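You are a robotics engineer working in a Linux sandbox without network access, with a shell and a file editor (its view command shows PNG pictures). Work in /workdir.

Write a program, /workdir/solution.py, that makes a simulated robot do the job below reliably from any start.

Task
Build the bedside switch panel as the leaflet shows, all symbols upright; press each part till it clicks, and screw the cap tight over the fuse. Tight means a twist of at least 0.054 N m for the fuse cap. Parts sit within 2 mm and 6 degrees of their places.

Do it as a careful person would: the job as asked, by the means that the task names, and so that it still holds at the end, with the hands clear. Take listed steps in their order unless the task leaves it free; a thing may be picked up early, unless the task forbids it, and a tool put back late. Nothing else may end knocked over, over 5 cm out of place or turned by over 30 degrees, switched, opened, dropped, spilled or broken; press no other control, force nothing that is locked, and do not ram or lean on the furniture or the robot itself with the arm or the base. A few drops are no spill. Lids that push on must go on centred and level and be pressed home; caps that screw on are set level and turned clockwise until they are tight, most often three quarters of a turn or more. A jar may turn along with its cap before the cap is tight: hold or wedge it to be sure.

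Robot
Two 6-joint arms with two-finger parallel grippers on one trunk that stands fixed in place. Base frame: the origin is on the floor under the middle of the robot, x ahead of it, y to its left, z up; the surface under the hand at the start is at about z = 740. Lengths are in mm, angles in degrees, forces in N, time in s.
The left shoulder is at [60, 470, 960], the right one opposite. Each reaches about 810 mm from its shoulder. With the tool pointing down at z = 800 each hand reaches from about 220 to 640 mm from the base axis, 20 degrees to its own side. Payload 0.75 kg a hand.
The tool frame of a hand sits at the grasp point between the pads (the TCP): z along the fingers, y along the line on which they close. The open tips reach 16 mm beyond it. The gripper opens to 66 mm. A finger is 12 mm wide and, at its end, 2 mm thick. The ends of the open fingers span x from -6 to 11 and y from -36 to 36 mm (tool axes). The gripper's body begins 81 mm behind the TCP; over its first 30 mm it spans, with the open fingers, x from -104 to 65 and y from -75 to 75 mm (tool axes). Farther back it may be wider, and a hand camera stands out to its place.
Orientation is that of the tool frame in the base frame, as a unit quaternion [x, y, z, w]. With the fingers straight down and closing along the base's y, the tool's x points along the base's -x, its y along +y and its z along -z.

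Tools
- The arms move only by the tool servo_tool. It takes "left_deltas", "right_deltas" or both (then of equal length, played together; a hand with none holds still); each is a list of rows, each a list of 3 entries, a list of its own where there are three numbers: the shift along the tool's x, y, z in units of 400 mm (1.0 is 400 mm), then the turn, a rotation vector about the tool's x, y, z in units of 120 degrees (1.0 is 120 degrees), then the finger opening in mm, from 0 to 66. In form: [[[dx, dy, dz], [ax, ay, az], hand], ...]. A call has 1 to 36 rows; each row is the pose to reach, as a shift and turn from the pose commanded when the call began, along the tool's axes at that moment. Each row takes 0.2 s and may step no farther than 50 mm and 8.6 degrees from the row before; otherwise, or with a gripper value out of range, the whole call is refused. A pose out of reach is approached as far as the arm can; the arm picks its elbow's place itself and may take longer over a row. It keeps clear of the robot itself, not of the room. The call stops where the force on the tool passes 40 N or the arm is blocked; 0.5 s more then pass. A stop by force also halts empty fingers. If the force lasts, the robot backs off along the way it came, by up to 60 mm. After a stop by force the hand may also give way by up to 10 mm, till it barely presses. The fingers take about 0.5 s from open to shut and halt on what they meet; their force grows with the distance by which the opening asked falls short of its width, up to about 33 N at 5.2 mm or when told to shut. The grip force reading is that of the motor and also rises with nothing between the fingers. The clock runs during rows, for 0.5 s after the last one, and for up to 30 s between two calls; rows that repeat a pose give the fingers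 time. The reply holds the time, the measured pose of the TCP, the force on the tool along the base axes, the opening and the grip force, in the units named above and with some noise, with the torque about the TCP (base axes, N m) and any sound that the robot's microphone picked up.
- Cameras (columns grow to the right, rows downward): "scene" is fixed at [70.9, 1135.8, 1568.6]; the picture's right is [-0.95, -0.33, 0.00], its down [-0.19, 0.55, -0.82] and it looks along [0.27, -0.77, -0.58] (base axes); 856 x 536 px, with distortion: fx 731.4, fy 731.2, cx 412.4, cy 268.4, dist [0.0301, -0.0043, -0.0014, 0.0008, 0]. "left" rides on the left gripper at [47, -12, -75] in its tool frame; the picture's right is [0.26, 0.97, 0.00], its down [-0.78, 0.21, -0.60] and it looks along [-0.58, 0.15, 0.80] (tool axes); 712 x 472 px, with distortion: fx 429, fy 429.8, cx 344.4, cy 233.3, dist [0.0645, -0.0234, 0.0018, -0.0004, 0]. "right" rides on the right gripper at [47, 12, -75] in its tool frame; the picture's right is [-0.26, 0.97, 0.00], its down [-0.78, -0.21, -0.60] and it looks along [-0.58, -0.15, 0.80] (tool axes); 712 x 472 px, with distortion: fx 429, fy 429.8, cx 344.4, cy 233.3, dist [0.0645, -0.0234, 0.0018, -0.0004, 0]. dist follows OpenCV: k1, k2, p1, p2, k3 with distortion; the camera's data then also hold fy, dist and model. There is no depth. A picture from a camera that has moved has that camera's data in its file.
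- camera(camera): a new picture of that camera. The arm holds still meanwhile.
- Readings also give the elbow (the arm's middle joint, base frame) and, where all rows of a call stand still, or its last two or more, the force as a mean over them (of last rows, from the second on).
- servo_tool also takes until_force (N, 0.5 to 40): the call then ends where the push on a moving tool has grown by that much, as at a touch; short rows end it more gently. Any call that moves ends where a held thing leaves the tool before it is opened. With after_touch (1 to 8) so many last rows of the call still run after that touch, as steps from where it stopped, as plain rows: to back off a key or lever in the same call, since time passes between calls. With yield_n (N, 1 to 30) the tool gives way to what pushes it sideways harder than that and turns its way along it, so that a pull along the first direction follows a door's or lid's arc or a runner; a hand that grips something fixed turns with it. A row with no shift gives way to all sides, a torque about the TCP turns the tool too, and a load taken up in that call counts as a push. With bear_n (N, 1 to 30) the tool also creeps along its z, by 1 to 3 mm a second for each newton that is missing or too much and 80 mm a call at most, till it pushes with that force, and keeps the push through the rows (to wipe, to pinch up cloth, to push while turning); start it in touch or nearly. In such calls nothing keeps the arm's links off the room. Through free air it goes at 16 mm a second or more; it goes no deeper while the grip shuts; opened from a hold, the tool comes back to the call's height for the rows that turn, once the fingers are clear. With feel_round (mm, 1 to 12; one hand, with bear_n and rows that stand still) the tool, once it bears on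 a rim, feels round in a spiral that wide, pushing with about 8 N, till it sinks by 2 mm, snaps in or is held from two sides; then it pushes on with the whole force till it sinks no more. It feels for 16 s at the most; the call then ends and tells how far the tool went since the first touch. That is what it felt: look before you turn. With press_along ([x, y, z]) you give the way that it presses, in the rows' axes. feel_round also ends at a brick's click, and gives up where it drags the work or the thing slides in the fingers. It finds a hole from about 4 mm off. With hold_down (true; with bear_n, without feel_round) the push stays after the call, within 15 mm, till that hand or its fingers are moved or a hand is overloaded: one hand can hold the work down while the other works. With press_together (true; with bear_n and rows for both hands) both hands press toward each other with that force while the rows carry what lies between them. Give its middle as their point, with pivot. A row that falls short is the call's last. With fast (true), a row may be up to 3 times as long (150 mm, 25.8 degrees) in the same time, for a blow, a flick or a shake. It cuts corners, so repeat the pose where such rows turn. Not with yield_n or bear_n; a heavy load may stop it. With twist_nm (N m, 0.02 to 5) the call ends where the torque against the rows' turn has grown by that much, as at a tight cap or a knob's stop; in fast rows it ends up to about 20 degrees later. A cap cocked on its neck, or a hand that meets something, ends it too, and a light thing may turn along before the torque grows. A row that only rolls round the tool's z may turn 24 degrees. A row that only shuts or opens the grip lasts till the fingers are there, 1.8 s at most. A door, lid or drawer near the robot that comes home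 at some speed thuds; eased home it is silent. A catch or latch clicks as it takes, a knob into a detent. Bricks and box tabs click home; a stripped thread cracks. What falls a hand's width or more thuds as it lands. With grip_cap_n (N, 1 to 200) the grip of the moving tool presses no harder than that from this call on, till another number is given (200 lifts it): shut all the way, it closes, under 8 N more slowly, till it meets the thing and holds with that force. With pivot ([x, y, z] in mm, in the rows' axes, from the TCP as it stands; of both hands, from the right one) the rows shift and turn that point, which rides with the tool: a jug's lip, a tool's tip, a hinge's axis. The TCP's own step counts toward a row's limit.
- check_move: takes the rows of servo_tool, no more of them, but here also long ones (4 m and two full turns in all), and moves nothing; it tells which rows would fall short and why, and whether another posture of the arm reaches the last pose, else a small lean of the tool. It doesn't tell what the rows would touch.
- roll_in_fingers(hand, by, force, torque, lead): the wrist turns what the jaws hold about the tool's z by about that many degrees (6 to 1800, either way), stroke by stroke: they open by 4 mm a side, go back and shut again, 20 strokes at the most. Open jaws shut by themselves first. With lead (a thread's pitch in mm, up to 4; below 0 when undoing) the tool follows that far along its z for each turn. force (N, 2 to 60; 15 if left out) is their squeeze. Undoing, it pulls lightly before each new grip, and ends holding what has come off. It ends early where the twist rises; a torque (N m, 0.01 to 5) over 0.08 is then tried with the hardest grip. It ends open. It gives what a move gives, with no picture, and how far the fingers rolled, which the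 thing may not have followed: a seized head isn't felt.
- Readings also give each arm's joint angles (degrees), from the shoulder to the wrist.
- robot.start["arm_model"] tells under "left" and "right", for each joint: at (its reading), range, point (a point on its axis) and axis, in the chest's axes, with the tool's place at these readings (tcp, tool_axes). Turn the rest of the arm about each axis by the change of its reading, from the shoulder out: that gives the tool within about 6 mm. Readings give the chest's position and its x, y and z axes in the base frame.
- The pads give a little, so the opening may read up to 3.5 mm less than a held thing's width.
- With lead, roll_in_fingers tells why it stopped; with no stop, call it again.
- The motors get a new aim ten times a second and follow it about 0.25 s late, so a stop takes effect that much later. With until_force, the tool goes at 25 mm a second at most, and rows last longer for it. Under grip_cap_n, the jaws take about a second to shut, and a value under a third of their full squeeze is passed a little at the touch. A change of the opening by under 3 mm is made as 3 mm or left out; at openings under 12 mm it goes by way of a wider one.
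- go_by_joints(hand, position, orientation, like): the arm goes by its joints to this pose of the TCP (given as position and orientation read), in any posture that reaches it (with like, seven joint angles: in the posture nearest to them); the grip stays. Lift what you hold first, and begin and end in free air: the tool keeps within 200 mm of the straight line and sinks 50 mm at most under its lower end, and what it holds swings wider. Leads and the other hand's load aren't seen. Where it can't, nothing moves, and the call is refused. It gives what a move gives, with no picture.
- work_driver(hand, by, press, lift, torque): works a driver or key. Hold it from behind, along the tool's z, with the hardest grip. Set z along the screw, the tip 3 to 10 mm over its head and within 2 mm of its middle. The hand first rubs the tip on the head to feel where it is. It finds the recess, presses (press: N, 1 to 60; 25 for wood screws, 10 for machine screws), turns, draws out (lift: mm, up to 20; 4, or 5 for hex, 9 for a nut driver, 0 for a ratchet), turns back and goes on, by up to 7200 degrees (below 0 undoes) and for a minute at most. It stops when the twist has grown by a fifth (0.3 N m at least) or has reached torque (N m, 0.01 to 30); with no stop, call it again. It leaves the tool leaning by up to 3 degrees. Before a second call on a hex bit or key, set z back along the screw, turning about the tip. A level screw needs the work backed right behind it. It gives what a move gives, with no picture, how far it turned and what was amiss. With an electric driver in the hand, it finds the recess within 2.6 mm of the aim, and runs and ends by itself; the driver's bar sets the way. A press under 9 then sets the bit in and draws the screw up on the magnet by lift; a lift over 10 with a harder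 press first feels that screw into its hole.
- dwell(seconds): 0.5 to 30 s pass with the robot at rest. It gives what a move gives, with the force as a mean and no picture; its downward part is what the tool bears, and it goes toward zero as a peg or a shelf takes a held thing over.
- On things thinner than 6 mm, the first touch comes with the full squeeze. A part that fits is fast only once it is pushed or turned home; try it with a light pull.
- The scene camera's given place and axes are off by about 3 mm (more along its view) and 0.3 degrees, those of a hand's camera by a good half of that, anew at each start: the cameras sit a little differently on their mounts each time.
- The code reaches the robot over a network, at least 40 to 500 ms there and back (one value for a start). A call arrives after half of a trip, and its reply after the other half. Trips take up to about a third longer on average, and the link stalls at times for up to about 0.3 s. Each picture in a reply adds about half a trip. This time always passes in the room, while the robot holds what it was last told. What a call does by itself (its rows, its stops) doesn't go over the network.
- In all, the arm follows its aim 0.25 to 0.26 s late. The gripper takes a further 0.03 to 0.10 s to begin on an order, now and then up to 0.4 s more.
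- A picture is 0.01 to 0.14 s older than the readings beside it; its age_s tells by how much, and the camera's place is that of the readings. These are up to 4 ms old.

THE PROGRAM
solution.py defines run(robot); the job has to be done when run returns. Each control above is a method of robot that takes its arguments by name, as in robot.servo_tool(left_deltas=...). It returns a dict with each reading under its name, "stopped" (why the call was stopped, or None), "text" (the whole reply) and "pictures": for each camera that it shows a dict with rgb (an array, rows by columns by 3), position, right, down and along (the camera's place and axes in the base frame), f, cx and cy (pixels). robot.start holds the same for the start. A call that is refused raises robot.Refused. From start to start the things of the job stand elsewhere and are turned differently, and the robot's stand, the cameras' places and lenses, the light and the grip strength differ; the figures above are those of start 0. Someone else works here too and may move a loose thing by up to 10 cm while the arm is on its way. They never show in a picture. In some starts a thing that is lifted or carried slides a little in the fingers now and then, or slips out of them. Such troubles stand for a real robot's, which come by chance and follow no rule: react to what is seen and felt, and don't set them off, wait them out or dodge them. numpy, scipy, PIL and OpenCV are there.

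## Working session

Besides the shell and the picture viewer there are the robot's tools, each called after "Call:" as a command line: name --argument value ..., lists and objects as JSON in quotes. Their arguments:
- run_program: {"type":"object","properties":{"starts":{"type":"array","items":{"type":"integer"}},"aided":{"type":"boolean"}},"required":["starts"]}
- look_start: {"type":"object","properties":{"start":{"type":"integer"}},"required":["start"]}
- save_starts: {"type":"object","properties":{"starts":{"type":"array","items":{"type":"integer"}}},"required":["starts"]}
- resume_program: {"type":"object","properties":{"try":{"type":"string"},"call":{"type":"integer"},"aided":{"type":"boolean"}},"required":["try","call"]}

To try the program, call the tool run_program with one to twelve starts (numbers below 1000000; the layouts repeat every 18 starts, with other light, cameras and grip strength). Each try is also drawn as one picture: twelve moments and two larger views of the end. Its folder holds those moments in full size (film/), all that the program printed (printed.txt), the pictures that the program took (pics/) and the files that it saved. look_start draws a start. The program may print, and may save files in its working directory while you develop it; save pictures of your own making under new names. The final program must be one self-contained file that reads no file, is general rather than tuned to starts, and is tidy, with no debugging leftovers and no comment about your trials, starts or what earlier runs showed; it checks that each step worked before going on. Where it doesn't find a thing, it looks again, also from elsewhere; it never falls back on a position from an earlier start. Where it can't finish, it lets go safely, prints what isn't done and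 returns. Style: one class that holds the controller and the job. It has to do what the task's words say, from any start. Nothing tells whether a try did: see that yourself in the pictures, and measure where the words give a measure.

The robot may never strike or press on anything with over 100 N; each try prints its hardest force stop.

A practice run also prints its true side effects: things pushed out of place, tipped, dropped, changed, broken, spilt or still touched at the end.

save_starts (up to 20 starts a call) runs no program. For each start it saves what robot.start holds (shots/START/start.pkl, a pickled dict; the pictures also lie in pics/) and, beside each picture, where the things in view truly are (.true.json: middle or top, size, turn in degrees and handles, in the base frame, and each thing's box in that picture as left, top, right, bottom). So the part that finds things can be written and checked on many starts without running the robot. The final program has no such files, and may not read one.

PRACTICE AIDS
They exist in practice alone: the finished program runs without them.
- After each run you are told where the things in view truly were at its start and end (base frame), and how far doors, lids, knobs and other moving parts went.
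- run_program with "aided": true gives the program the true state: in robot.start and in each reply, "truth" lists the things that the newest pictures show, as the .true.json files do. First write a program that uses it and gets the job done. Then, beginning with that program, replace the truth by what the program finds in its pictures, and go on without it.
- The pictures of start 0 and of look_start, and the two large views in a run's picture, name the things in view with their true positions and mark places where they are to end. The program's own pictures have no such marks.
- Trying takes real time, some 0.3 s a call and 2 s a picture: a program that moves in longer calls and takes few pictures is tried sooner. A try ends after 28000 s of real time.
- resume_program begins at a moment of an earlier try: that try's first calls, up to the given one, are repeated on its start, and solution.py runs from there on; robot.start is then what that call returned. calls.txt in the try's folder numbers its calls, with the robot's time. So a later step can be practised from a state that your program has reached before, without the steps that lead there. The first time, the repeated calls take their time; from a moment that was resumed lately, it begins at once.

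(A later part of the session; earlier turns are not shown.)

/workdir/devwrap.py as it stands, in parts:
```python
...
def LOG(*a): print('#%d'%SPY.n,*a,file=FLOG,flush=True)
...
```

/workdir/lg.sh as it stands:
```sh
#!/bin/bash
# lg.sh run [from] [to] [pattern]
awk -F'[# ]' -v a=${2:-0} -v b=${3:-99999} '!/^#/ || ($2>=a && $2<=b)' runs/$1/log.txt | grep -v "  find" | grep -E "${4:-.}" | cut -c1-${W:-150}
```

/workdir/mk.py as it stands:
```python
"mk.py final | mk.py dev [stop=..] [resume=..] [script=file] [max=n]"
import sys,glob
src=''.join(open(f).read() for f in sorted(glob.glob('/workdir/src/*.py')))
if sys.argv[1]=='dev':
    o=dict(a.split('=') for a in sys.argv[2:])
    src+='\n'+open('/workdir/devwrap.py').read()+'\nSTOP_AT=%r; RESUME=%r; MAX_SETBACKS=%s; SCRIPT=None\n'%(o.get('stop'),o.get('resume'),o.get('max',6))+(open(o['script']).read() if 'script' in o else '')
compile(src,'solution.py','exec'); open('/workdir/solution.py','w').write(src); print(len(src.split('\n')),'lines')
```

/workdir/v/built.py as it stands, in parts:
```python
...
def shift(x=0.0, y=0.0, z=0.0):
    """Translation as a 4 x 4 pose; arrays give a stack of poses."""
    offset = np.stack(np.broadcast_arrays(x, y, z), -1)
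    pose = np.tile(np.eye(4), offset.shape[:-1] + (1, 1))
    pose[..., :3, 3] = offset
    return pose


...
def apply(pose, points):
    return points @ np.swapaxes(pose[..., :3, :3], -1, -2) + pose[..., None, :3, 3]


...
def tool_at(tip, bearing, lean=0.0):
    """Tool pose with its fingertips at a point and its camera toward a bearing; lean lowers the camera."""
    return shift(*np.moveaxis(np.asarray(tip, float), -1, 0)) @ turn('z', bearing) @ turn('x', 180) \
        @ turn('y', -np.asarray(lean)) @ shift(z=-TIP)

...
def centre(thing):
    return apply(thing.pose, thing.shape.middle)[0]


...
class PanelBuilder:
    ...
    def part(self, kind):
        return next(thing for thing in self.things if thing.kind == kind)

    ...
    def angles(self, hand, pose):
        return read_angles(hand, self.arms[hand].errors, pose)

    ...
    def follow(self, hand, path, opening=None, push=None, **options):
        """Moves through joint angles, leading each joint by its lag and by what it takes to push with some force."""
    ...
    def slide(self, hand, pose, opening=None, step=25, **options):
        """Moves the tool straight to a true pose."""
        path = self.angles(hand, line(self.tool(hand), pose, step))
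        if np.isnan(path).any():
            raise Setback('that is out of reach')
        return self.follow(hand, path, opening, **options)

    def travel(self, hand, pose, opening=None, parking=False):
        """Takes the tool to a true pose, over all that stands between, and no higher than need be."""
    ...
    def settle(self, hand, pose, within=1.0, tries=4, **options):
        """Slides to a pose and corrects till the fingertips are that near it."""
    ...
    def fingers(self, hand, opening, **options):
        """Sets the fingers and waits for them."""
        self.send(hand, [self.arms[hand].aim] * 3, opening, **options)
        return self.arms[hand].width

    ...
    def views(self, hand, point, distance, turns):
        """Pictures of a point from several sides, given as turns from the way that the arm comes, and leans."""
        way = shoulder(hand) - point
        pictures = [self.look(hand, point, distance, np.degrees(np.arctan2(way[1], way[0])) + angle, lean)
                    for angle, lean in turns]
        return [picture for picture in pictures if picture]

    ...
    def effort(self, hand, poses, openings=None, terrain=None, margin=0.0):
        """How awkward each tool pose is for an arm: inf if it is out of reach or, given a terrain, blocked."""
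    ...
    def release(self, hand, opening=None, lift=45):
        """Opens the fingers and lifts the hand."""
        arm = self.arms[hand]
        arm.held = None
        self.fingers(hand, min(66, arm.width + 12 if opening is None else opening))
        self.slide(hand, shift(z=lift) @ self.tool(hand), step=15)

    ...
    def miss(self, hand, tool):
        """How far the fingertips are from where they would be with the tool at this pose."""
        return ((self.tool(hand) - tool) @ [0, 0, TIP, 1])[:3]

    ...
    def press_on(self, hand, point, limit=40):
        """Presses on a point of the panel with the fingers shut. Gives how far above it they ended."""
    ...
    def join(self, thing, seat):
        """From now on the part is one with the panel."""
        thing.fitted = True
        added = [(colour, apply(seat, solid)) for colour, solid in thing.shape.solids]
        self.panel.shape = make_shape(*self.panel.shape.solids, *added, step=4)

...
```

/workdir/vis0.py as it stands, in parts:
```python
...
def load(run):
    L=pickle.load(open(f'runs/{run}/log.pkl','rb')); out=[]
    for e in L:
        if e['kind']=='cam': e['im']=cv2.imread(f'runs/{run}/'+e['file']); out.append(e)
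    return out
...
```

```bash
cd /workdir && python3 - <<'E'
import pickle,glob
for r,n in (('045_start0',764),('045_start8',790),('045_start3',817),('046_start4',893),('046_start4',940),('046_start4',944),('046_start7',913)):
    f=min(glob.glob(f'/workdir/runs/{r}/d/*.pkl'),key=lambda f:abs(int(f[-8:-4])-n)); e=pickle.load(open(f,'rb'))
    print(r,f[-8:-4],' '.join('%s:%d/%d/%d'%(t['name'].split()[-1 if 'fuse' in t['name'] or 'reg' in t['name'] else 0][:5],t['centre'][2],*t['foot_top_z']) for t in e['truth'] if t['centre'][2]>780))
E
W=140 ./lg.sh 046_start4 899 916; W=140 ./lg.sh 045_start8 775 790
```

```text
045_start0 0764 grid:793/787/798 light:795/777/812 light:795/777/812 lamp:795/777/812 cooli:795/777/812 regul:798/777/819 socke:793/777/808 charg:793/777/808 priva:795/777/812 house:795/777/812 holde:795/777/813 cap:818/808/827 cover:799/794/804 knob:816/809/824
045_start8 0790 fuse:811/798/823 grid:793/787/798 light:795/777/812 light:795/777/812 lamp:795/777/812 cooli:795/777/812 regul:798/777/819 socke:793/777/808 charg:793/777/808 priva:795/777/812 house:795/777/812 holde:795/777/813 cap:818/808/827 cover:799/794/804 knob:816/809/824
045_start3 0817 fuse:811/798/823 grid:793/787/798 light:795/777/812 light:796/778/813 lamp:796/778/813 cooli:795/777/812 regul:798/777/819 socke:793/777/808 charg:793/777/808 priva:795/777/812 house:795/777/812 holde:795/777/813 cap:818/808/827 cover:799/794/804 knob:816/809/824
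046_start4 0893 fuse:811/798/823 grid:793/787/798 light:795/777/812 light:795/777/812 lamp:795/777/812 cooli:795/777/812 regul:798/777/819 socke:793/777/808 charg:793/777/808 priva:795/777/812 house:795/777/812 holde:795/777/813 cap:818/808/827 cover:799/794/804 knob:838/830/846
046_start4 0940 fuse:811/798/823 grid:792/787/798 light:795/777/812 light:795/777/812 lamp:795/777/812 cooli:795/777/812 regul:798/777/819 socke:793/777/808 charg:793/777/808 priva:795/777/812 house:795/777/812 holde:795/777/813 cap:818/808/827 cover:799/794/804 knob:816/809/824
046_start4 0944 fuse:811/798/823 grid:792/787/798 light:795/777/812 light:795/777/812 lamp:795/777/812 cooli:795/777/812 regul:798/777/819 socke:793/777/808 charg:793/777/808 priva:795/777/812 house:795/777/812 holde:795/777/813 cap:818/808/827 cover:799/794/804 knob:816/809/824
046_start7 0913 fuse:807/804/810 grid:793/787/798 light:795/777/812 light:795/777/812 lamp:795/777/812 cooli:795/777/812 regul:798/777/819 socke:793/777/808 charg:793/777/808 priva:795/777/812 house:795/777/812 holde:795/777/813 cap:818/808/827 cover:799/794/804 knob:816/809/824
#899     slide push 2.0 miss [-0.1 1.0 1.9] F [-6.2 -7.8 4.8] w 21.8
#900     slide push 9.0 miss [0.2 1.1 1.2] F [0.7 1.3 15.0] w 21.8
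#901     slide push 16.0 miss [0.1 1.1 1.0] F [2.6 5.8 20.5] w 21.8
#902     slide push 23.0 miss [0.0 0.6 0.7] F [-1.0 -1.6 23.8] w 21.8
#908     slide push 2.0 miss [0.0 -0.6 1.2] F [-3.6 -4.7 7.1] w 0.0
#909     slide push 2.0 miss [0.1 -0.7 1.2] F [-7.1 -8.2 5.3] w 0.0
#910     slide push 9.0 miss [0.2 -0.6 1.0] F [3.0 2.8 16.4] w 0.0
#911     slide push 16.0 miss [0.2 -0.6 0.8] F [-0.8 -3.1 22.7] w 0.0
#912     slide push 23.0 miss [0.2 -0.7 0.7] F [-1.3 -2.3 27.5] w 0.0
#913     heard: snap
#913     slide push 30.0 miss [0.2 -0.6 -0.4] F [1.5 0.1 36.5] w 0.0
#914     heard: pop
#915    press_on [45.0 35.0 83.6] gap -0.4 False
#775 ==== insert knob real 1058 sim 1255
#777   hold knob w 22.1 0.82/63 [0.3 0.8 0.1 0.2 -1.9 -0.6] | true knob d=[5.9 4.5 -0.8] y150 t0 z832.0
#777   aim 0.84/253 panel moved [0.3 0.8 -0.4 0.2 -0.1 -0.1]
#778     slide push 0.0 miss [0.0 -0.6 -0.8] F [7.2 11.9 -2.1] w 22.1
#779     slide push 0.0 miss [-0.2 0.1 -0.4] F [2.1 2.5 -3.4] w 22.1
#780     slide push 0.0 miss [0.7 -0.2 1.8] F [1.2 1.2 2.8] w 22.1
#781     slide push 0.0 miss [0.6 0.1 1.7] F [-7.1 -8.4 1.7] w 22.1
#782     slide push 2.0 miss [0.5 -0.0 1.3] F [-4.7 -5.5 5.2] w 22.1
#783     slide push 9.0 miss [0.6 -0.1 1.0] F [-3.5 -4.5 11.4] w 22.1
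#784     slide push 16.0 miss [0.7 -0.2 0.9] F [-2.0 -3.2 19.8] w 22.1
#785     heard: snap
#785     slide push 23.0 miss [0.9 -0.3 -0.0] F [-1.3 -2.8 25.9] w 22.1
#788 ==== clearing the hands real 1083 sim 1271
#790 FINAL []
```

```bash
cd /workdir && cat > s1.py <<'E'
def pull(J,h,t,seat,grip):
    a=J.arms[h]; tool=J.seen@seat@grip
    J.travel(h,shift(z=50)@tool,40); J.settle(h,shift(z=14)@tool,1,3); J.settle(h,tool,1,3,step=5); LOG('grip',J.fingers(h,0))
    tool=J.tool(h)
    for f in (0,3,6,9,13,17,22,27):
        J.slide(h,shift(z=4)@tool,push=f*Z,step=4); m=J.miss(h,tool)
        if m[2]>3: break
    J.slide(h,tool,push=0,step=4); J.release(h,40)
def SCRIPT(J):
    t=J.part('knob'); h='right'; P=apply(t.seat,np.array([0,0,15.]))[0]
    def look(): J.views(h,centre(J.panel),260,[(0,-10)]); LOG('truth',[(x['name'][:5],x['centre'][2],x['foot_top_z']) for x in SPY.truth if 'regul' in x['name'] or 'frame' in x['name'] or 'cover' in x['name']])
    gs=[shift(z=8.5)@tool_at(-2*Z,b) for b in range(0,360,30)]; g=min(gs,key=lambda g:J.effort(h,(J.seen@t.seat@g)[None])[0])
    pull(J,h,t,t.seat,g); look()
    for k in range(2): J.clicked=False; J.press_on(h,P,36); look()
    pull(J,h,t,t.seat,g); look()
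E
python3 mk.py dev resume=046_start4/ck_938.pkl script=s1.py
```

```text
1828 lines
```

Call:
resume_program --try "046_start4" --call 938 --aided true

```text
start 4: the program ran to its end; ended at 1968 s after 54 calls; force stops 4, the hardest at 45 N; side effects: none; picture: runs/048_start4/film.png
truly, at the start (base frame, mm): switch panel base middle [552.0, -8.0, 766.0], turned -83.0 degrees; fuse middle [360.0, -325.0, 756.0], turned -91.0 degrees; grid frame middle [516.0, 228.0, 745.0], turned 92.0 degrees; light switch middle [453.0, 381.0, 751.0], turned -86.0 degrees; light switch middle [375.0, -160.0, 751.0], turned 180.0 degrees; lamp switch middle [397.0, 65.0, 751.0], turned 23.0 degrees; cooling switch middle [385.0, 354.0, 751.0], turned 74.0 degrees; fan regulator middle [286.0, -204.0, 761.0], turned -154.0 degrees; socket module middle [355.0, 229.0, 755.0], turned -84.0 degrees; charger module middle [392.0, -15.0, 751.0], turned 68.0 degrees; privacy switch middle [295.0, 68.0, 751.0], turned 107.0 degrees; housekeeping switch middle [367.0, -85.0, 751.0], turned 25.0 degrees; fuse holder middle [292.0, 346.0, 751.0], turned -155.0 degrees; fuse cap middle [325.0, -377.0, 748.0], turned 178.0 degrees; cover plate middle [536.0, -247.0, 745.0], turned 92.0 degrees; regulator knob middle [384.0, -229.0, 747.0], turned -178.0 degrees
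truly, at the end (base frame, mm): switch panel base middle [343.0, -26.0, 766.0], turned -94.0 degrees; grid frame middle [343.0, -26.0, 794.0], turned -94.0 degrees; light switch middle [380.0, 5.0, 796.0], turned -94.0 degrees; light switch middle [382.0, 27.0, 796.0], turned -93.0 degrees; lamp switch middle [379.0, -18.0, 796.0], turned -94.0 degrees; cooling switch middle [377.0, -40.0, 796.0], turned -94.0 degrees; fan regulator middle [375.0, -74.0, 799.0], turned -94.0 degrees; socket module middle [311.0, 21.0, 794.0], turned -94.0 degrees; charger module middle [309.0, -12.0, 794.0], turned -94.0 degrees; privacy switch middle [307.0, -35.0, 796.0], turned -94.0 degrees; housekeeping switch middle [306.0, -57.0, 796.0], turned -94.0 degrees; fuse holder middle [304.0, -80.0, 796.0], turned -94.0 degrees; fuse cap middle [304.0, -80.0, 819.0], turned -114.0 degrees; cover plate middle [343.0, -26.0, 800.0], turned 86.0 degrees; regulator knob middle [375.0, -74.0, 817.0], turned -166.0 degrees; pickle pot middle [374.0, 467.0, 759.0], turned -90.0 degrees
```

```bash
cd /workdir && W=200 ./lg.sh 048_start4 | head -70
```

```text
#944 grip 22.2
#945     slide push 0.0 miss [-1.2 -0.8 -3.8] F [0.6 0.9 -8.0] w 22.2
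#946     slide push 3.0 miss [-0.6 -0.5 -1.1] F [-1.1 -0.6 -8.3] w 22.2
#947     slide push 6.0 miss [-0.6 -0.3 -0.7] F [1.4 1.4 -8.6] w 22.2
#948     slide push 0.0 miss [-0.1 -0.3 0.9] F [1.5 1.3 9.7] w 22.2
#952 truth [('grid ', 794.0, [788.0, 799.0]), ('fan r', 799.0, [778.0, 820.0]), ('cover', 800.0, [795.0, 805.0]), ('regul', 817.0, [810.0, 825.0])]
#956     slide push 2.0 miss [-0.5 -1.5 1.0] F [-1.3 -2.4 10.0] w 0.0
#957     slide push 2.0 miss [-0.4 -1.5 0.9] F [-1.8 -4.5 11.9] w 0.0
#958     slide push 9.0 miss [-0.1 -1.9 0.6] F [-1.8 -2.1 16.0] w 0.0
#959     slide push 16.0 miss [-0.0 -1.9 0.5] F [-4.0 -5.1 24.4] w 0.0
#960     slide push 23.0 miss [-0.0 -1.9 0.3] F [-2.6 -3.3 30.2] w 0.0
#961    STOPPED stopped in row 1 (right hand): the force on the tool passed its limit at 40 N (the readings are from after the stop); the commanded pose is now the me
#961     slide push 30.0 miss [2.8 -2.8 1.5] F [2.9 3.0 3.8] w 0.0
#963    press_on [45.0 35.0 83.6] gap 1.5 False
#965 truth [('grid ', 794.0, [788.0, 799.0]), ('fan r', 799.0, [778.0, 820.0]), ('cover', 800.0, [795.0, 805.0]), ('regul', 817.0, [810.0, 825.0])]
#969     slide push 2.0 miss [-1.5 -2.2 1.2] F [-1.1 -1.4 9.9] w 0.0
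#970     slide push 2.0 miss [-1.3 -2.2 1.1] F [-7.4 -9.1 8.8] w 0.0
#971     slide push 9.0 miss [-1.1 -2.2 0.5] F [-5.9 -7.6 16.1] w 0.0
#972     slide push 16.0 miss [-1.0 -2.2 0.4] F [-4.8 -6.4 23.0] w 0.0
#973     slide push 23.0 miss [-0.9 -2.2 0.3] F [-2.4 -4.2 31.6] w 0.0
#974     slide push 30.0 miss [-1.0 -2.2 0.2] F [-6.2 -8.0 32.6] w 0.0
#975    STOPPED stopped in row 1 (right hand): the force on the tool passed its limit at 40 N (the readings are from after the stop); the commanded pose is now the me
#975     slide push 37.0 miss [2.2 -3.3 1.3] F [3.3 2.8 3.3] w 0.0
#977    press_on [45.0 35.0 83.6] gap 1.3 False
#979 truth [('grid ', 794.0, [788.0, 799.0]), ('fan r', 799.0, [778.0, 820.0]), ('cover', 800.0, [795.0, 805.0]), ('regul', 817.0, [810.0, 825.0])]
#983 grip 22.2
#984     slide push 0.0 miss [-0.6 -0.5 -3.1] F [2.8 2.5 -7.7] w 22.2
#985     slide push 3.0 miss [-0.7 -0.5 -2.7] F [0.2 0.9 -9.0] w 22.2
#986     slide push 6.0 miss [-0.8 -0.8 -1.3] F [-0.1 1.2 -8.3] w 22.2
#987     slide push 9.0 miss [-0.3 0.2 1.5] F [3.7 5.9 -8.7] w 22.2
#988     slide push 0.0 miss [0.4 -0.2 0.2] F [0.3 0.3 5.9] w 22.2
#992 truth [('grid ', 794.0, [788.0, 799.0]), ('fan r', 799.0, [778.0, 820.0]), ('cover', 800.0, [795.0, 805.0]), ('regul', 817.0, [810.0, 825.0])]
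#992 ==== end real 75 sim 1968
#992 cpu 3 rss 143
#992 ==== end real 75 sim 1968
```

```bash
cd /workdir && cat > s1.py <<'E'
def SCRIPT(J):
    t=J.parts[1]; h='right'; P=apply(t.seat,np.array([0,0,33.1]))[0]
    def look(): J.views(h,centre(J.panel),260,[(0,-10)]); LOG('truth',[(x['name'][:5],x['centre'],x['foot_top_z']) for x in SPY.truth if x['centre'][2]>780])
    look()
    mode=None
    def press(hand,tool,limit):
        for push in (2,9,16,23,30,34):
            if not J.slide(hand,tool,push=-push*Z,step=5) or J.arms[hand].force[2]>33: break
        J.robot.dwell(seconds=3); LOG('  held',push,J.arms[hand].force,J.miss(hand,tool))
        here=J.tool(hand)
        if mode=='slow': J.follow(hand,[J.angles(hand,here)]*12,push=-np.linspace(push,0,12)[:,None]*Z)
        else: J.slide(hand,here,push=0)
        LOG('  relaxed',mode,J.arms[hand].force,J.miss(hand,tool)); return 0
    J.press=press
    for mode in ('slow','slow','slow','fast','fast','fast'): J.press_on(h,P,36)
    del J.press; look()
E
python3 mk.py dev resume=046_start4/ck_231.pkl script=s1.py
```

```text
1829 lines
```

Call:
resume_program --try "046_start4" --call 231 --aided true

```text
start 4: the program ran to its end; ended at 574 s after 76 calls; force stops 2, the hardest at 43 N; side effects: none; picture: runs/049_start4/film.png
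truly, at the start (base frame, mm): switch panel base middle [552.0, -8.0, 766.0], turned -83.0 degrees; fuse middle [360.0, -325.0, 756.0], turned -91.0 degrees; grid frame middle [516.0, 228.0, 745.0], turned 92.0 degrees; light switch middle [453.0, 381.0, 751.0], turned -86.0 degrees; light switch middle [375.0, -160.0, 751.0], turned 180.0 degrees; lamp switch middle [397.0, 65.0, 751.0], turned 23.0 degrees; cooling switch middle [385.0, 354.0, 751.0], turned 74.0 degrees; fan regulator middle [286.0, -204.0, 761.0], turned -154.0 degrees; socket module middle [355.0, 229.0, 755.0], turned -84.0 degrees; charger module middle [392.0, -15.0, 751.0], turned 68.0 degrees; privacy switch middle [295.0, 68.0, 751.0], turned 107.0 degrees; housekeeping switch middle [367.0, -85.0, 751.0], turned 25.0 degrees; fuse holder middle [292.0, 346.0, 751.0], turned -155.0 degrees; fuse cap middle [325.0, -377.0, 748.0], turned 178.0 degrees; cover plate middle [536.0, -247.0, 745.0], turned 92.0 degrees; regulator knob middle [384.0, -229.0, 747.0], turned -178.0 degrees
truly, at the end (base frame, mm): switch panel base middle [345.0, -25.0, 766.0], turned -94.0 degrees; fuse middle [360.0, -325.0, 756.0], turned -91.0 degrees; grid frame middle [345.0, -25.0, 793.0], turned -94.0 degrees; light switch middle [453.0, 381.0, 751.0], turned -86.0 degrees; light switch middle [384.0, 29.0, 795.0], turned -93.0 degrees; lamp switch middle [389.0, 157.0, 751.0], turned -140.0 degrees; cooling switch middle [385.0, 354.0, 751.0], turned 74.0 degrees; socket module middle [355.0, 229.0, 755.0], turned -84.0 degrees; charger module middle [415.0, -183.0, 756.0], turned 140.0 degrees; privacy switch middle [299.0, 156.0, 751.0], turned 79.0 degrees; housekeeping switch middle [359.0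, -187.0, 751.0], turned 139.0 degrees; fuse holder middle [292.0, 346.0, 751.0], turned -155.0 degrees; fuse cap middle [325.0, -377.0, 748.0], turned 178.0 degrees; cover plate middle [536.0, -247.0, 745.0], turned 92.0 degrees; regulator knob middle [384.0, -229.0, 747.0], turned -178.0 degrees; pickle pot middle [374.0, 467.0, 759.0], turned -90.0 degrees
```

```bash
cd /workdir && W=200 ./lg.sh 049_start4 | grep -v slide | head -70
```

```text
#233 truth [('grid ', [345.0, -25.0, 793.0], [787.0, 798.0]), ('light', [384.0, 28.0, 795.0], [777.0, 812.0])]
#242    STOPPED stopped in row 1 (right hand): the force on the tool passed its limit at 43 N (the readings are from after the stop); the commanded pose is now the me
#243   held 30 [-1.7 -4.1 0.0] [-1.8 0.8 2.0]
#244   relaxed slow [7.2 12.5 -2.9] [0.2 3.1 5.7]
#245    press_on [-56.2 35.0 69.7] gap 0.0 True
#255   held 30 [-1.9 -4.2 35.3] [0.0 -0.4 1.0]
#256   relaxed slow [1.4 2.4 1.7] [-0.1 -0.3 1.5]
#257    press_on [-56.2 35.0 69.7] gap 0.0 True
#267   held 30 [2.7 4.3 34.9] [0.7 -0.6 0.9]
#268   relaxed slow [-1.5 -3.6 0.7] [0.4 -0.8 1.5]
#269    press_on [-56.2 35.0 69.7] gap 0.0 True
#279   held 30 [6.9 10.0 35.2] [0.6 0.0 0.9]
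#280   relaxed fast [-4.0 -7.1 -0.6] [0.1 -0.5 1.8]
#281    press_on [-56.2 35.0 69.7] gap 0.0 True
#290    STOPPED stopped in row 1 (right hand): the force on the tool passed its limit at 40 N (the readings are from after the stop); the commanded pose is now the me
#291   held 30 [-3.0 -3.5 2.2] [0.9 -0.0 1.3]
#292   relaxed fast [4.7 7.5 -2.3] [1.4 1.9 3.7]
#293    press_on [-56.2 35.0 69.7] gap 0.0 True
#303   held 30 [-0.4 -1.0 36.0] [0.2 0.1 1.0]
#304   relaxed fast [0.0 -0.8 4.4] [0.2 -0.2 1.4]
#305    press_on [-56.2 35.0 69.7] gap 0.0 True
#307 truth [('grid ', [345.0, -25.0, 793.0], [787.0, 798.0]), ('light', [384.0, 29.0, 795.0], [777.0, 812.0])]
#307 ==== end real 97 sim 574
#307 cpu 2 rss 142
#307 ==== end real 97 sim 574
```

```bash
cd /workdir; ls; wc -l src/*; cat mk.py; cat ed.py; cat lg.sh
```

```text
C004.pkl
C005.pkl
__pycache__
aimv.py
an1.py
an10.py
an11.py
an12.py
an2.py
an3.py
an3b.py
an4.py
an5.py
an6.py
an7.py
an8.py
an9.py
cal10.pkl
crop.py
dev.py
devwrap.py
ed.py
exp.py
exp2.py
fit0.py
kin.py
lg.sh
log.txt
mk.py
mont.py
mount.pkl
off.py
pics
q.pkl
runs
s1.py
shots
show.py
sm.py
snd.py
solution.py
src
src_bak_040
src_bak_045
start0
t.py
truth.py
v
vis0.py
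  184 src/a_geometry.py
  243 src/b_shapes.py
  119 src/c_optics.py
   27 src/d_0init.py
  141 src/d_motion.py
   62 src/e_look.py
   58 src/f_fit.py
   58 src/g_calibrate.py
  169 src/h_search.py
   44 src/i_map.py
  106 src/j_plan.py
  213 src/k_handle.py
  267 src/l_job.py
 1691 total
"mk.py final | mk.py dev [stop=..] [resume=..] [script=file] [max=n]"
import sys,glob
src=''.join(open(f).read() for f in sorted(glob.glob('/workdir/src/*.py')))
if sys.argv[1]=='dev':
    o=dict(a.split('=') for a in sys.argv[2:])
    src+='\n'+open('/workdir/devwrap.py').read()+'\nSTOP_AT=%r; RESUME=%r; MAX_SETBACKS=%s; SCRIPT=None\n'%(o.get('stop'),o.get('resume'),o.get('max',6))+(open(o['script']).read() if 'script' in o else '')
compile(src,'solution.py','exec'); open('/workdir/solution.py','w').write(src); print(len(src.split('\n')),'lines')
def sub(f,a,b,c=1):
    f=f if '/' in f or f=='devwrap.py' else 'src/'+f
    t=open(f).read(); assert t.count(a)>=1,(f,a); open(f,'w').write(t.replace(a,b) if c==0 else t.replace(a,b,c))
def cut(f,a,b,new):
    "replace from the start of a up to the start of b (None: end of file)"
    f=f if '/' in f or f=='devwrap.py' else 'src/'+f
    t=open(f).read(); i=t.index(a); j=len(t) if b is None else t.index(b,i+1); open(f,'w').write(t[:i]+new+t[j:])
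#!/bin/bash
# lg.sh run [from] [to] [pattern]
awk -F'[# ]' -v a=${2:-0} -v b=${3:-99999} '!/^#/ || ($2>=a && $2<=b)' runs/$1/log.txt | grep -v "  find" | grep -E "${4:-.}" | cut -c1-${W:-150}
```

```bash
cd /workdir; cat src/a_geometry.py src/b_shapes.py
```

```text
"""Builds the bedside switch panel with two arms and their hand cameras."""
import re
from functools import cache
from itertools import combinations, product
from types import SimpleNamespace as Record

import cv2
import numpy as np
from numpy.linalg import inv, norm
from scipy import ndimage
from scipy.optimize import least_squares
from scipy.spatial import ConvexHull
from scipy.spatial.transform import Rotation

# ---------------------------------------------------------------- geometry (mm, degrees, N)

TABLE = 740.0
X, Y, Z = np.eye(3)


def shift(x=0.0, y=0.0, z=0.0):
    """Translation as a 4 x 4 pose; arrays give a stack of poses."""
    offset = np.stack(np.broadcast_arrays(x, y, z), -1)
    pose = np.tile(np.eye(4), offset.shape[:-1] + (1, 1))
    pose[..., :3, 3] = offset
    return pose


def turn(axis, angle):
    """Rotation about 'x', 'y' or 'z' as a 4 x 4 pose; arrays give a stack of poses."""
    i, j = {'x': (1, 2), 'y': (2, 0), 'z': (0, 1)}[axis]
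    angle = np.radians(angle)
    pose = np.tile(np.eye(4), np.shape(angle) + (1, 1))
    pose[..., i, i] = pose[..., j, j] = np.cos(angle)
    pose[..., j, i] = np.sin(angle)
    pose[..., i, j] = -np.sin(angle)
    return pose


def from_vector(vector):
    """Pose from a shift and a rotation vector."""
    pose = shift(*vector[:3])
    pose[:3, :3] = Rotation.from_rotvec(vector[3:], degrees=True).as_matrix()
    return pose


def to_vector(pose):
    spin = Rotation.from_matrix(pose[..., :3, :3]).as_rotvec(degrees=True)
    return np.concatenate([pose[..., :3, 3], spin], -1)


def apply(pose, points):
    return points @ np.swapaxes(pose[..., :3, :3], -1, -2) + pose[..., None, :3, 3]


def between(first, second, share):
    """The pose that lies this share of the straight way from one pose to another."""
    return first @ from_vector(to_vector(inv(first) @ second) * share)


def apart(first, second):
    """Distance and angle between two poses."""
    step = to_vector(inv(first) @ second)
    return norm(step[..., :3], axis=-1), norm(step[..., 3:], axis=-1)


def line(first, second, step, swing=7.0):
    """Poses on the straight way from one pose to another, no more than a step and a swing apart."""
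    distance, angle = apart(first, second)
    count = int(max(distance / step, angle / swing)) + 1
    return np.array([between(first, second, (k + 1) / count) for k in range(count)])


def heading(pose):
    return np.degrees(np.arctan2(pose[..., 1, 0], pose[..., 0, 0]))


def wrap(angle):
    return (angle + 180) % 360 - 180


def unit(vectors):
    return vectors / (norm(vectors, axis=-1, keepdims=True) + 1e-9)


# ---------------------------------------------------------------- the arms

SIDE = {'left': 1, 'right': -1}
UPPER_ARM, FOREARM, WRIST, TIP = (60.0, 0.0, 300.0), 300.0, 199.8, 16.0
JOINT_RANGE = np.array([[-110, -60, 22, -135, 12, -170], [110, 66, 172, 135, 121, 170]])
ERROR_SPREAD = np.array([1, 0.7, 0.7, 3, 3, 3, 0.1, 10, 6, 3, 2, 2, 2, 0.2, 0.2, 0.2])
HAND_BALLS = np.array([(0, 0, 0, 58), (0, 38, -62, 65), (0, -38, -62, 65), (-85, 0, -115, 57), (38, 0, -95, 58)])
JOINT_GIVE = np.array([0.2, 0.23, 0.22, 0.4, 0.4, 0.4])  # degrees per N m


def shoulder(hand):
    return np.array([60.0, 470.0 * SIDE[hand], 960.0])


def link_poses(hand, q):
    """Poses of the six joints and of the tool for joint angles q."""
    s, q = -SIDE[hand], np.moveaxis(q, -1, 0)
    steps = [shift(*shoulder(hand)) @ turn('z', s * q[0]), turn('y', q[1]),
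             shift(*UPPER_ARM) @ turn('y', q[2] - 90), shift(FOREARM) @ turn('x', s * q[3]),
             turn('y', q[4]), turn('x', s * q[5]), turn('y', 90) @ shift(z=WRIST)]
    for k in range(1, 7):
        steps[k] = steps[k - 1] @ steps[k]
    return steps


def forward(hand, q):
    return link_poses(hand, q)[-1]


def inverse(hand, pose):
    """Joint angles for a tool pose (elbow up, wrist bent down); NaN where it is too far."""
    s = -SIDE[hand]
    wrist = pose[..., :3, 3] - WRIST * pose[..., :3, 2] - shoulder(hand)
    span, upper, crank = norm(wrist, axis=-1), norm(UPPER_ARM), np.arctan2(UPPER_ARM[0], UPPER_ARM[2])
    with np.errstate(invalid='ignore'):
        lift = np.arccos((upper ** 2 + span ** 2 - FOREARM ** 2) / (2 * upper * span))
        bend = np.arccos((upper ** 2 + FOREARM ** 2 - span ** 2) / (2 * upper * FOREARM))
    q1 = np.degrees(np.arctan2(wrist[..., 1], wrist[..., 0]))
    q2 = 90 - np.degrees(np.arcsin(wrist[..., 2] / span) + lift + crank)
    q3 = 180 - np.degrees(bend - crank)
    rest = turn('y', 90 - q2 - q3) @ turn('z', -q1) @ pose @ turn('y', -90)
    q4 = np.degrees(np.arctan2(rest[..., 1, 0], -rest[..., 2, 0]))
    q5 = np.degrees(np.arccos(np.clip(rest[..., 0, 0], -1, 1)))
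    q6 = np.degrees(np.arctan2(rest[..., 0, 1], rest[..., 0, 2]))
    return np.stack([s * q1, q2, q3, s * q4, q5, s * q6], -1)


def body_gap(hand, poses):
    """How far the hand, taken as a few balls, stays off the robot's stand and the column of its own arm."""
    x, y, z = np.moveaxis(apply(poses, HAND_BALLS[:, :3]), -1, 0)
    stand = np.hypot((x - 157).clip(0), (z - 815).clip(0))
    column = np.hypot((np.hypot(x - 60, y - 470 * SIDE[hand]) - 78).clip(0), (z - 891).clip(0))
    return (np.minimum(stand, column) - HAND_BALLS[:, 3]).min(-1)


def levers(hand, q):
    """Joint torques (N m) for each newton on the fingertips, 6 x 3."""
    links = link_poses(hand, q)
    tip = links[6][:3, 3] + TIP * links[6][:3, 2]
    s = -SIDE[hand]
    axes = [s * Z, Y, Y, s * X, Y, s * X]
    return np.array([np.cross(link[:3, :3] @ axis, tip - link[:3, 3]) for link, axis in zip(links, axes)]) / 1000


def weight_torques(q):
    """Rough torques (N m) of the arm's own weight at the shoulder and the elbow."""
    upper, fore = np.radians(q[..., 1]), np.radians(q[..., 1] + q[..., 2] - 90)
    hand = np.cos(fore) * np.cos(np.radians(q[..., 4])) \
        - np.sin(fore) * np.sin(np.radians(q[..., 4])) * np.cos(np.radians(q[..., 3]))
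    elbow = 4.4 * np.cos(fore) + 0.75 * hand
    return elbow + 7.9 * np.sin(upper) + 1.6 * np.cos(upper), elbow


def joint_lag(q):
    """Middle and half width of the band in which an aim leaves a joint standing at q."""
    at_shoulder, at_elbow = weight_torques(q)
    return (np.array([0, -0.128 * at_shoulder, -0.07 * at_elbow, 0, -0.13, 0]),
            np.array([0.16, 0.3 + 0.055 * abs(at_shoulder), 0.36, 0.15, 0.21, 0.18]))


def true_tool(hand, errors, q):
    """Where the tool truly is at the read angles q. errors: joint zeros, elbow sag, shoulder shift."""
    q = q + errors[:6]
    q[..., 2] += errors[6] * (weight_torques(q)[1] - 4)
    return shift(*errors[7:10]) @ forward(hand, q)


def read_angles(hand, errors, pose):
    """The joint readings at which the tool truly has this pose."""
    q = inverse(hand, shift(*-errors[7:10]) @ pose)
    q[..., 2] -= errors[6] * (weight_torques(q)[1] - 4)
    return q - errors[:6]


def tool_at(tip, bearing, lean=0.0):
    """Tool pose with its fingertips at a point and its camera toward a bearing; lean lowers the camera."""
    return shift(*np.moveaxis(np.asarray(tip, float), -1, 0)) @ turn('z', bearing) @ turn('x', 180) \
        @ turn('y', -np.asarray(lean)) @ shift(z=-TIP)

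# ---------------------------------------------------------------- shapes: unions of convex solids


def outline(width, length, corner=0.0, at=(0, 0)):
    """Corners of a rectangle, cut off by this much."""
    return [(at[0] + sx * (width / 2 - dx), at[1] + sy * (length / 2 - dy))
            for sx in (-1, 1) for sy in (-1, 1) for dx, dy in {(corner, 0), (0, corner)}]


def circle(radius, at=(0, 0)):
    angle = np.arange(12) * np.pi / 6
    return np.add(at, 1.02 * radius * np.c_[np.cos(angle), np.sin(angle)])


def prism(points, *levels):
    return np.array([(x, y, z) for x, y in points for z in levels], float)


def box(x, y, z):
    return prism([(a, b) for a in x for b in y], *z)


def walls(width, length, corner, inner_x, inner_y, z):
    """Four solids round a rectangular hole."""
    outer = outline(width, length, corner)
    ends = [[p for p in outer if p[0] * s > 0] + [(s * inner_x, -length / 2), (s * inner_x, length / 2)]
            for s in (-1, 1)]
    return [prism(end, *z) for end in ends] + \
           [box((-inner_x, inner_x), (s * inner_y, s * length / 2), z) for s in (-1, 1)]


def make_shape(*groups, step=2.5):
    """A shape from (colour, solid, ...) groups: its planes, its corners and points along its edges."""
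    solids = [(colour, solid) for colour, *members in groups for solid in members]
    planes, edges = np.tile([0, 0, 1e-6, -1.0], (len(solids), 14, 1)), []
    for k, (_, corners) in enumerate(solids):
        hull = ConvexHull(corners)
        own = hull.equations[np.unique(hull.equations.round(3), axis=0, return_index=True)[1]]
        planes[k, :len(own)] = own
        for i, j in zip(*np.nonzero(hull.neighbors > np.arange(len(hull.simplices))[:, None])):
            first, second = hull.equations[[i, hull.neighbors[i, j]], :3]
            start, end = corners[np.delete(hull.simplices[i], j)]
            if first @ second < 0.999 and norm(end - start) > 1.2:
                count = max(1, int(norm(end - start) / step))
                edges += [(start + (end - start) * (n + 0.5) / count, (end - start) / norm(end - start), first, second)
                          for n in range(count)]
    points, along, first, second = np.moveaxis(np.array(edges), 1, 0)
    filled = sum(depth_in(planes, points + 0.2 * (a * first + b * second)) > 0.001 for a, b in ((1, -1), (-1, 1), (1, 1)))
    keep = filled % 2 == 0  # an outer or an inner edge, not a mere joint between two solids
    corners = np.vstack([solid for _, solid in solids])
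    return Record(solids=solids, planes=planes, corners=corners, middle=(corners.min(0) + corners.max(0)) / 2,
                  radius=norm(np.ptp(corners, axis=0)) / 2, points=points[keep], along=along[keep],
                  faces=np.stack([first, second], 1)[keep])


def depth_in(planes, points):
    """How deep the points lie in the solids; below zero about how far outside."""
    return -(points @ planes[:, :, :3].reshape(-1, 3).T + planes[:, :, 3].ravel()) \
        .reshape(len(points), len(planes), -1).max(2).min(1)


def cast(planes, origins, ways, shrink=0.0):
    """How far each ray runs till it enters each solid (inf if it does not)."""
    height = np.einsum('spk,nk->nsp', planes[..., :3], origins) + planes[..., 3] + shrink
    rate = np.einsum('spk,nk->nsp', planes[..., :3], ways) + 1e-9
    enter = np.where(rate < 0, -height / rate, 0).max(2)
    leave = np.where(rate > 0, -height / rate, np.inf).min(2)
    return np.where(enter < leave, enter, np.inf)


PITCH, ROW, FACE = 22.5, 35.0, 30.8
BASE_SWING = 120.0  # about how far from its middle the table's friction holds the base


def module_shape(width, colour, *extra):
    body = np.vstack([prism(outline(width - 6.3, 36.2), 0), prism(outline(width - 2.5, 40), 2.5, 21)])
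    return make_shape(('dark', body), (colour, prism(outline(width, 44.8), 21, FACE)), *extra)


def switch_shape(colour):
    rocker = np.vstack([prism(outline(19.7, 41.8), FACE), box((-9.85, 9.85), [-20.9], [FACE + 3.9]),
                        box((-9.85, 9.85), [20.9], [FACE + 0.7])])
    return module_shape(21.8, colour, (colour, rocker))


def frame_shape():
    z = (5, 10.6)
    bars = [box((s * (x - 1), s * (x + 1)), (s * 14.5, s * 55.5), z) for s in (-1, 1) for x in (-45, -22.5, 0, 22.5)]
    arrow = prism([(-12, -58.5), (12, -58.5), (0, -72)], 10.6, 10.9)
    lips = [box((-60, 60), (s * 65, s * 67), (0, 5)) for s in (-1, 1)]
    return make_shape(('slate', *walls(198, 148, 3, 66.5, 55.5, z), box((-66.5, 66.5), (-14.5, 14.5), z), *bars, *lips),
                      ('yellow', arrow), step=5)


def cover_shape():
    return make_shape(('gold', *walls(206, 156, 4, 68.5, 58.25, (4, 9.6)), box((-68.5, 68.5), (-11.75, 11.75), (4, 9.6)),
                       *walls(206, 156, 4, 99, 75, (0, 4))), step=4)


def base_shape():
    gland = apply(shift(0, -74, 31) @ turn('x', 90), prism(circle(11), 0, 13))
    return make_shape(('brown', prism(outline(216, 172, 2), 0, 15.5)), ('black', gland),
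                      ('cream', *walls(198, 148, 3, 95, 70, (15.5, 52)), box((-95, 95), (-70, 70), (15.5, 19))), step=6)


SHAPES = {
    'base': base_shape(), 'frame': frame_shape(), 'cover': cover_shape(),
    'block': make_shape(('wood', prism(outline(64, 112), 0, 10)), step=5),
    'light': switch_shape('white'), 'lamp': switch_shape('grey'), 'cooling': switch_shape('blue'),
    'privacy': switch_shape('red'), 'housekeeping': switch_shape('green'),
    'charger': module_shape(21.8, 'sooty'), 'socket': module_shape(44.5, 'white'),
    'holder': module_shape(21.8, 'yellow', ('yellow', prism(circle(5.5), FACE, 36))),
    'regulator': module_shape(44.5, 'white', ('white', prism(circle(3), FACE, 42))),
    'knob': make_shape(('steel', prism(circle(11.5), 0, 15)), step=1.5),
    'cap': make_shape(('black', prism(circle(8.6), 0, 19)), step=1.5),
    'fuse': make_shape(('steel', prism(circle(2.5), 0, 25)), step=1.2),
}

NARROW = ('light', 'lamp', 'cooling', 'privacy', 'housekeeping', 'charger', 'holder')
WIDE, ROUND, PLATES = ('socket', 'regulator'), ('knob', 'cap', 'fuse'), ('frame', 'cover')
MODULES, FLOORS = NARROW + WIDE, PLATES + ('block',)
SMALL, LOOK_ALIKES = MODULES + ('knob', 'cap'), (WIDE, ('light', 'lamp', 'charger'))


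def new_thing(kind, seat=None, pose=None):
    """pose: where it is believed to be; checked: seen from near by; known: its face has been read."""
    return Record(kind=kind, shape=SHAPES[kind], seat=seat, pose=pose, checked=False, known=False, fallen=False,
                  fitted=False)


def centre(thing):
    return apply(thing.pose, thing.shape.middle)[0]


def resting(shape, tilt):
    """The pose in which a shape, tilted so, lies on a level top, centred over the origin."""
    return shift(*-apply(tilt, shape.middle)[0, :2], -apply(tilt, shape.corners)[:, 2].min()) @ tilt


def symmetries(thing):
    """The turns that leave a small part's outline as it is."""
    if thing.kind in ROUND:
        return shift(*thing.shape.middle) @ turn('y', np.array([0, 180])) @ shift(*-thing.shape.middle)
    return turn('z', np.arange(0, 360, 90 if thing.kind in WIDE else 180))


def rests(thing, odd=False):
    """The ways in which a thing may be lying; odd adds those after a fall."""
    tilts = [np.eye(4)]
    if thing.kind in NARROW + ('knob', 'cap') or odd and thing.kind in WIDE + ROUND:
        tilts.append(turn('y', -90 if thing.kind in ROUND else -86))
    if odd and thing.kind in MODULES:
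        tilts += [turn('x', 86), turn('x', 180)]
    if thing.kind == 'knob':
        tilts.append(turn('y', -35))
    return [resting(thing.shape, tilt) for tilt in tilts]


def top_view(shape, pose, xs, ys):
    """Height and solid number of a shape's top over a grid; the height is -inf beside it."""
    origins = np.stack(np.meshgrid(xs, ys, [2000.0], indexing='ij'), -1).reshape(-1, 3)
    hits = cast(shape.planes, apply(inv(pose), origins), np.tile(-pose[2, :3], (len(origins), 1)))
    return (2000 - hits.min(1)).reshape(len(xs), -1), hits.argmin(1).reshape(len(xs), -1)


def overlap(first, second):
    """Whether two things would share their room."""
    return any(depth_in(b.shape.planes, apply(inv(b.pose) @ a.pose, (a.shape.middle + a.shape.corners) / 2)).max() > 0
               for a, b in ((first, second), (second, first)))


def inside(point, thing, margin):
    """Whether a point lies over the outline of a level thing."""
    return (abs(apply(inv(thing.pose), point)[0, :2]) < thing.shape.corners[:, :2].max(0) + margin).all()


# Bars by which the plates can be held: their turn, distance from the middle, width, places along them, greatest lean.
WINDOWS = (-33.75, -11.25, 11.25, 33.75)
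BARS = {'frame': [(0, 0, 29, WINDOWS, 24), (0, 64.75, 18.5, WINDOWS, 24), (90, 82.75, 32.5, (-30, 30), 36)],
        'cover': [(0, 0, 23.5, WINDOWS, 36), (0, 68.1, 19.75, WINDOWS, 36), (90, 85.75, 34.5, (-26, 26), 36)]}


def grips(kind):
    """Ways to hold a part: the tool's pose on it, the width between the fingers, and whether it can be fitted so."""
    ways = []
    if kind == 'base':
        for side, along, bearing, lean in product(range(4), range(-78, 79, 13), (0, 180), (0, -18, 18, 33)):
            if abs(along) < (80, 55)[side % 2] and (side or abs(along) > 25):
                tip = [along, (-72, -97)[side % 2], 38]
                ways.append((turn('z', 90 * side) @ tool_at(tip, bearing, lean), 4, False))
    elif kind in PLATES:
        for spin, across, width, alongs, steepest in BARS[kind]:
            for side, along, bearing, lean in product((1, -1)[:1 + (across > 0)], alongs, (0, 180), range(-36, 37, 12)):
                tip = [along, side * across, (4.5 if kind == 'frame' else 5.8) + max(0, abs(lean) - 12) / 12]
                if abs(lean) <= steepest:
                    ways.append((turn('z', spin) @ tool_at(tip, bearing, lean), width, abs(lean) < 30))
    elif kind in MODULES:
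        for spin, tilt, bearing in product((0, 90), (0, 10, 20, 30, 41, 46, 65, 86, 110, 135, 180), (0, 180)):
            for sign in (1, -1)[:1 + (0 < tilt < 180)]:
                height, beyond = (26 + tilt / 12, 2) if tilt <= 30 else (26, 3 if tilt % 90 < 60 else 5)
                pose = shift(z=height) @ turn('z', spin) @ turn('y', sign * tilt) @ tool_at(-beyond * Z, bearing)
                ways.append((pose, 21.8 if spin and kind in NARROW else 44.8, not spin and tilt <= 30))
    else:
        width, _, length = np.ptp(SHAPES[kind].corners, axis=0) / [1.02, 1, 1]
        height, steepest = {'knob': (8.5, 25), 'cap': (11, 0), 'fuse': (21, 49)}[kind]
        for spin, tilt, beyond in product(range(0, 360, 30), (0, 12, 25, 41, 49, 68, 90, 131, 139, 180), (4, 1.5)):
            for sign in (1, -1)[:1 + (0 < tilt < 180)]:
                pose = shift(z=height if tilt <= 90 else length - height) @ turn('z', spin) @ turn('y', sign * tilt)
                ways.append((pose @ tool_at(-beyond * Z, 0), width, tilt <= steepest and (beyond > 2 or tilt > 40)))
        for bearing in (90, 270):
            ways.append((shift(z=length / 2) @ turn('y', 90) @ tool_at(-Z, bearing), length, False))
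    poses, widths, fits = map(np.array, zip(*ways))
    return Record(poses=poses, widths=widths, fits=fits)


# ---------------------------------------------------------------- the leaflet


def slot(column, row, above=0.0):
    return shift((column - 2.5) * PITCH, row * ROW, 36.6 + above)


LEAFLET = [('frame', shift(z=47)), ('light', slot(0, 1)), ('light', slot(1, 1)), ('lamp', slot(2, 1)),
           ('cooling', slot(3, 1)), ('regulator', slot(4.5, 1)), ('socket', slot(0.5, -1)), ('charger', slot(2, -1)),
           ('privacy', slot(3, -1)), ('housekeeping', slot(4, -1)), ('holder', slot(5, -1)), ('cover', shift(z=53.6)),
           ('fuse', slot(5, -1, 22)), ('cap', slot(5, -1, 31.7)), ('knob', slot(4.5, 1, 32))]

# Heights over its seat: at which a part is looked at, at which it is lined up, and to which it must then sink.
STAGES = {'frame': (22, [9], [1]), 'module': (44, [37, 24], [17, 10]), 'cover': (28, [19, 14], [11]),
          'fuse': (28, [17], [10, 3]), 'cap': (26, [18, 8], [4]), 'knob': (24, [14], [6, 2])}
# Where it is aimed, try by try: toward the shoulder, since a touch drives the hand outward, and across that.
AIMS = [(1, 0), (1, 0), (2, 0), (0, 0), (1, 1), (1, -1), (2.5, 1), (2.5, -1)]

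# What tells a part and which way is up: how its marks stand out in tone, their radius, and their places.
DARKER, LIGHTER, YELLOWER = -Z, Z, -Y
MARKS = {'light': (YELLOWER, 3, [(0, 7.8, 32.4)]), 'lamp': (DARKER, 3, [(0, 10, 32.4)]),
         'cooling': (LIGHTER, 3, [(0, 7.3, 32.4)]), 'privacy': (LIGHTER, 5.5, [(0, 7.5, 32.4)]),
         'housekeeping': (LIGHTER, 5, [(0, 7.5, 32.4)]), 'charger': (LIGHTER, 3, [(0, 11.5, FACE)]),
         'holder': (DARKER, 2.5, [(0, -15.5, FACE)]),
         'socket': (DARKER, 2.2, [(0, 12.5, FACE), (-9.6, -9, FACE), (9.6, -9, FACE)]),
         'regulator': (DARKER, 1.5, [(0, 17.9, FACE), (13.7, 11.5, FACE), (17.6, -3.1, FACE)]),
         'knob': (DARKER, 2.5, [(0, 0, 0)]), 'cap': (DARKER, 3.5, [(0, 0, 0)])}
```

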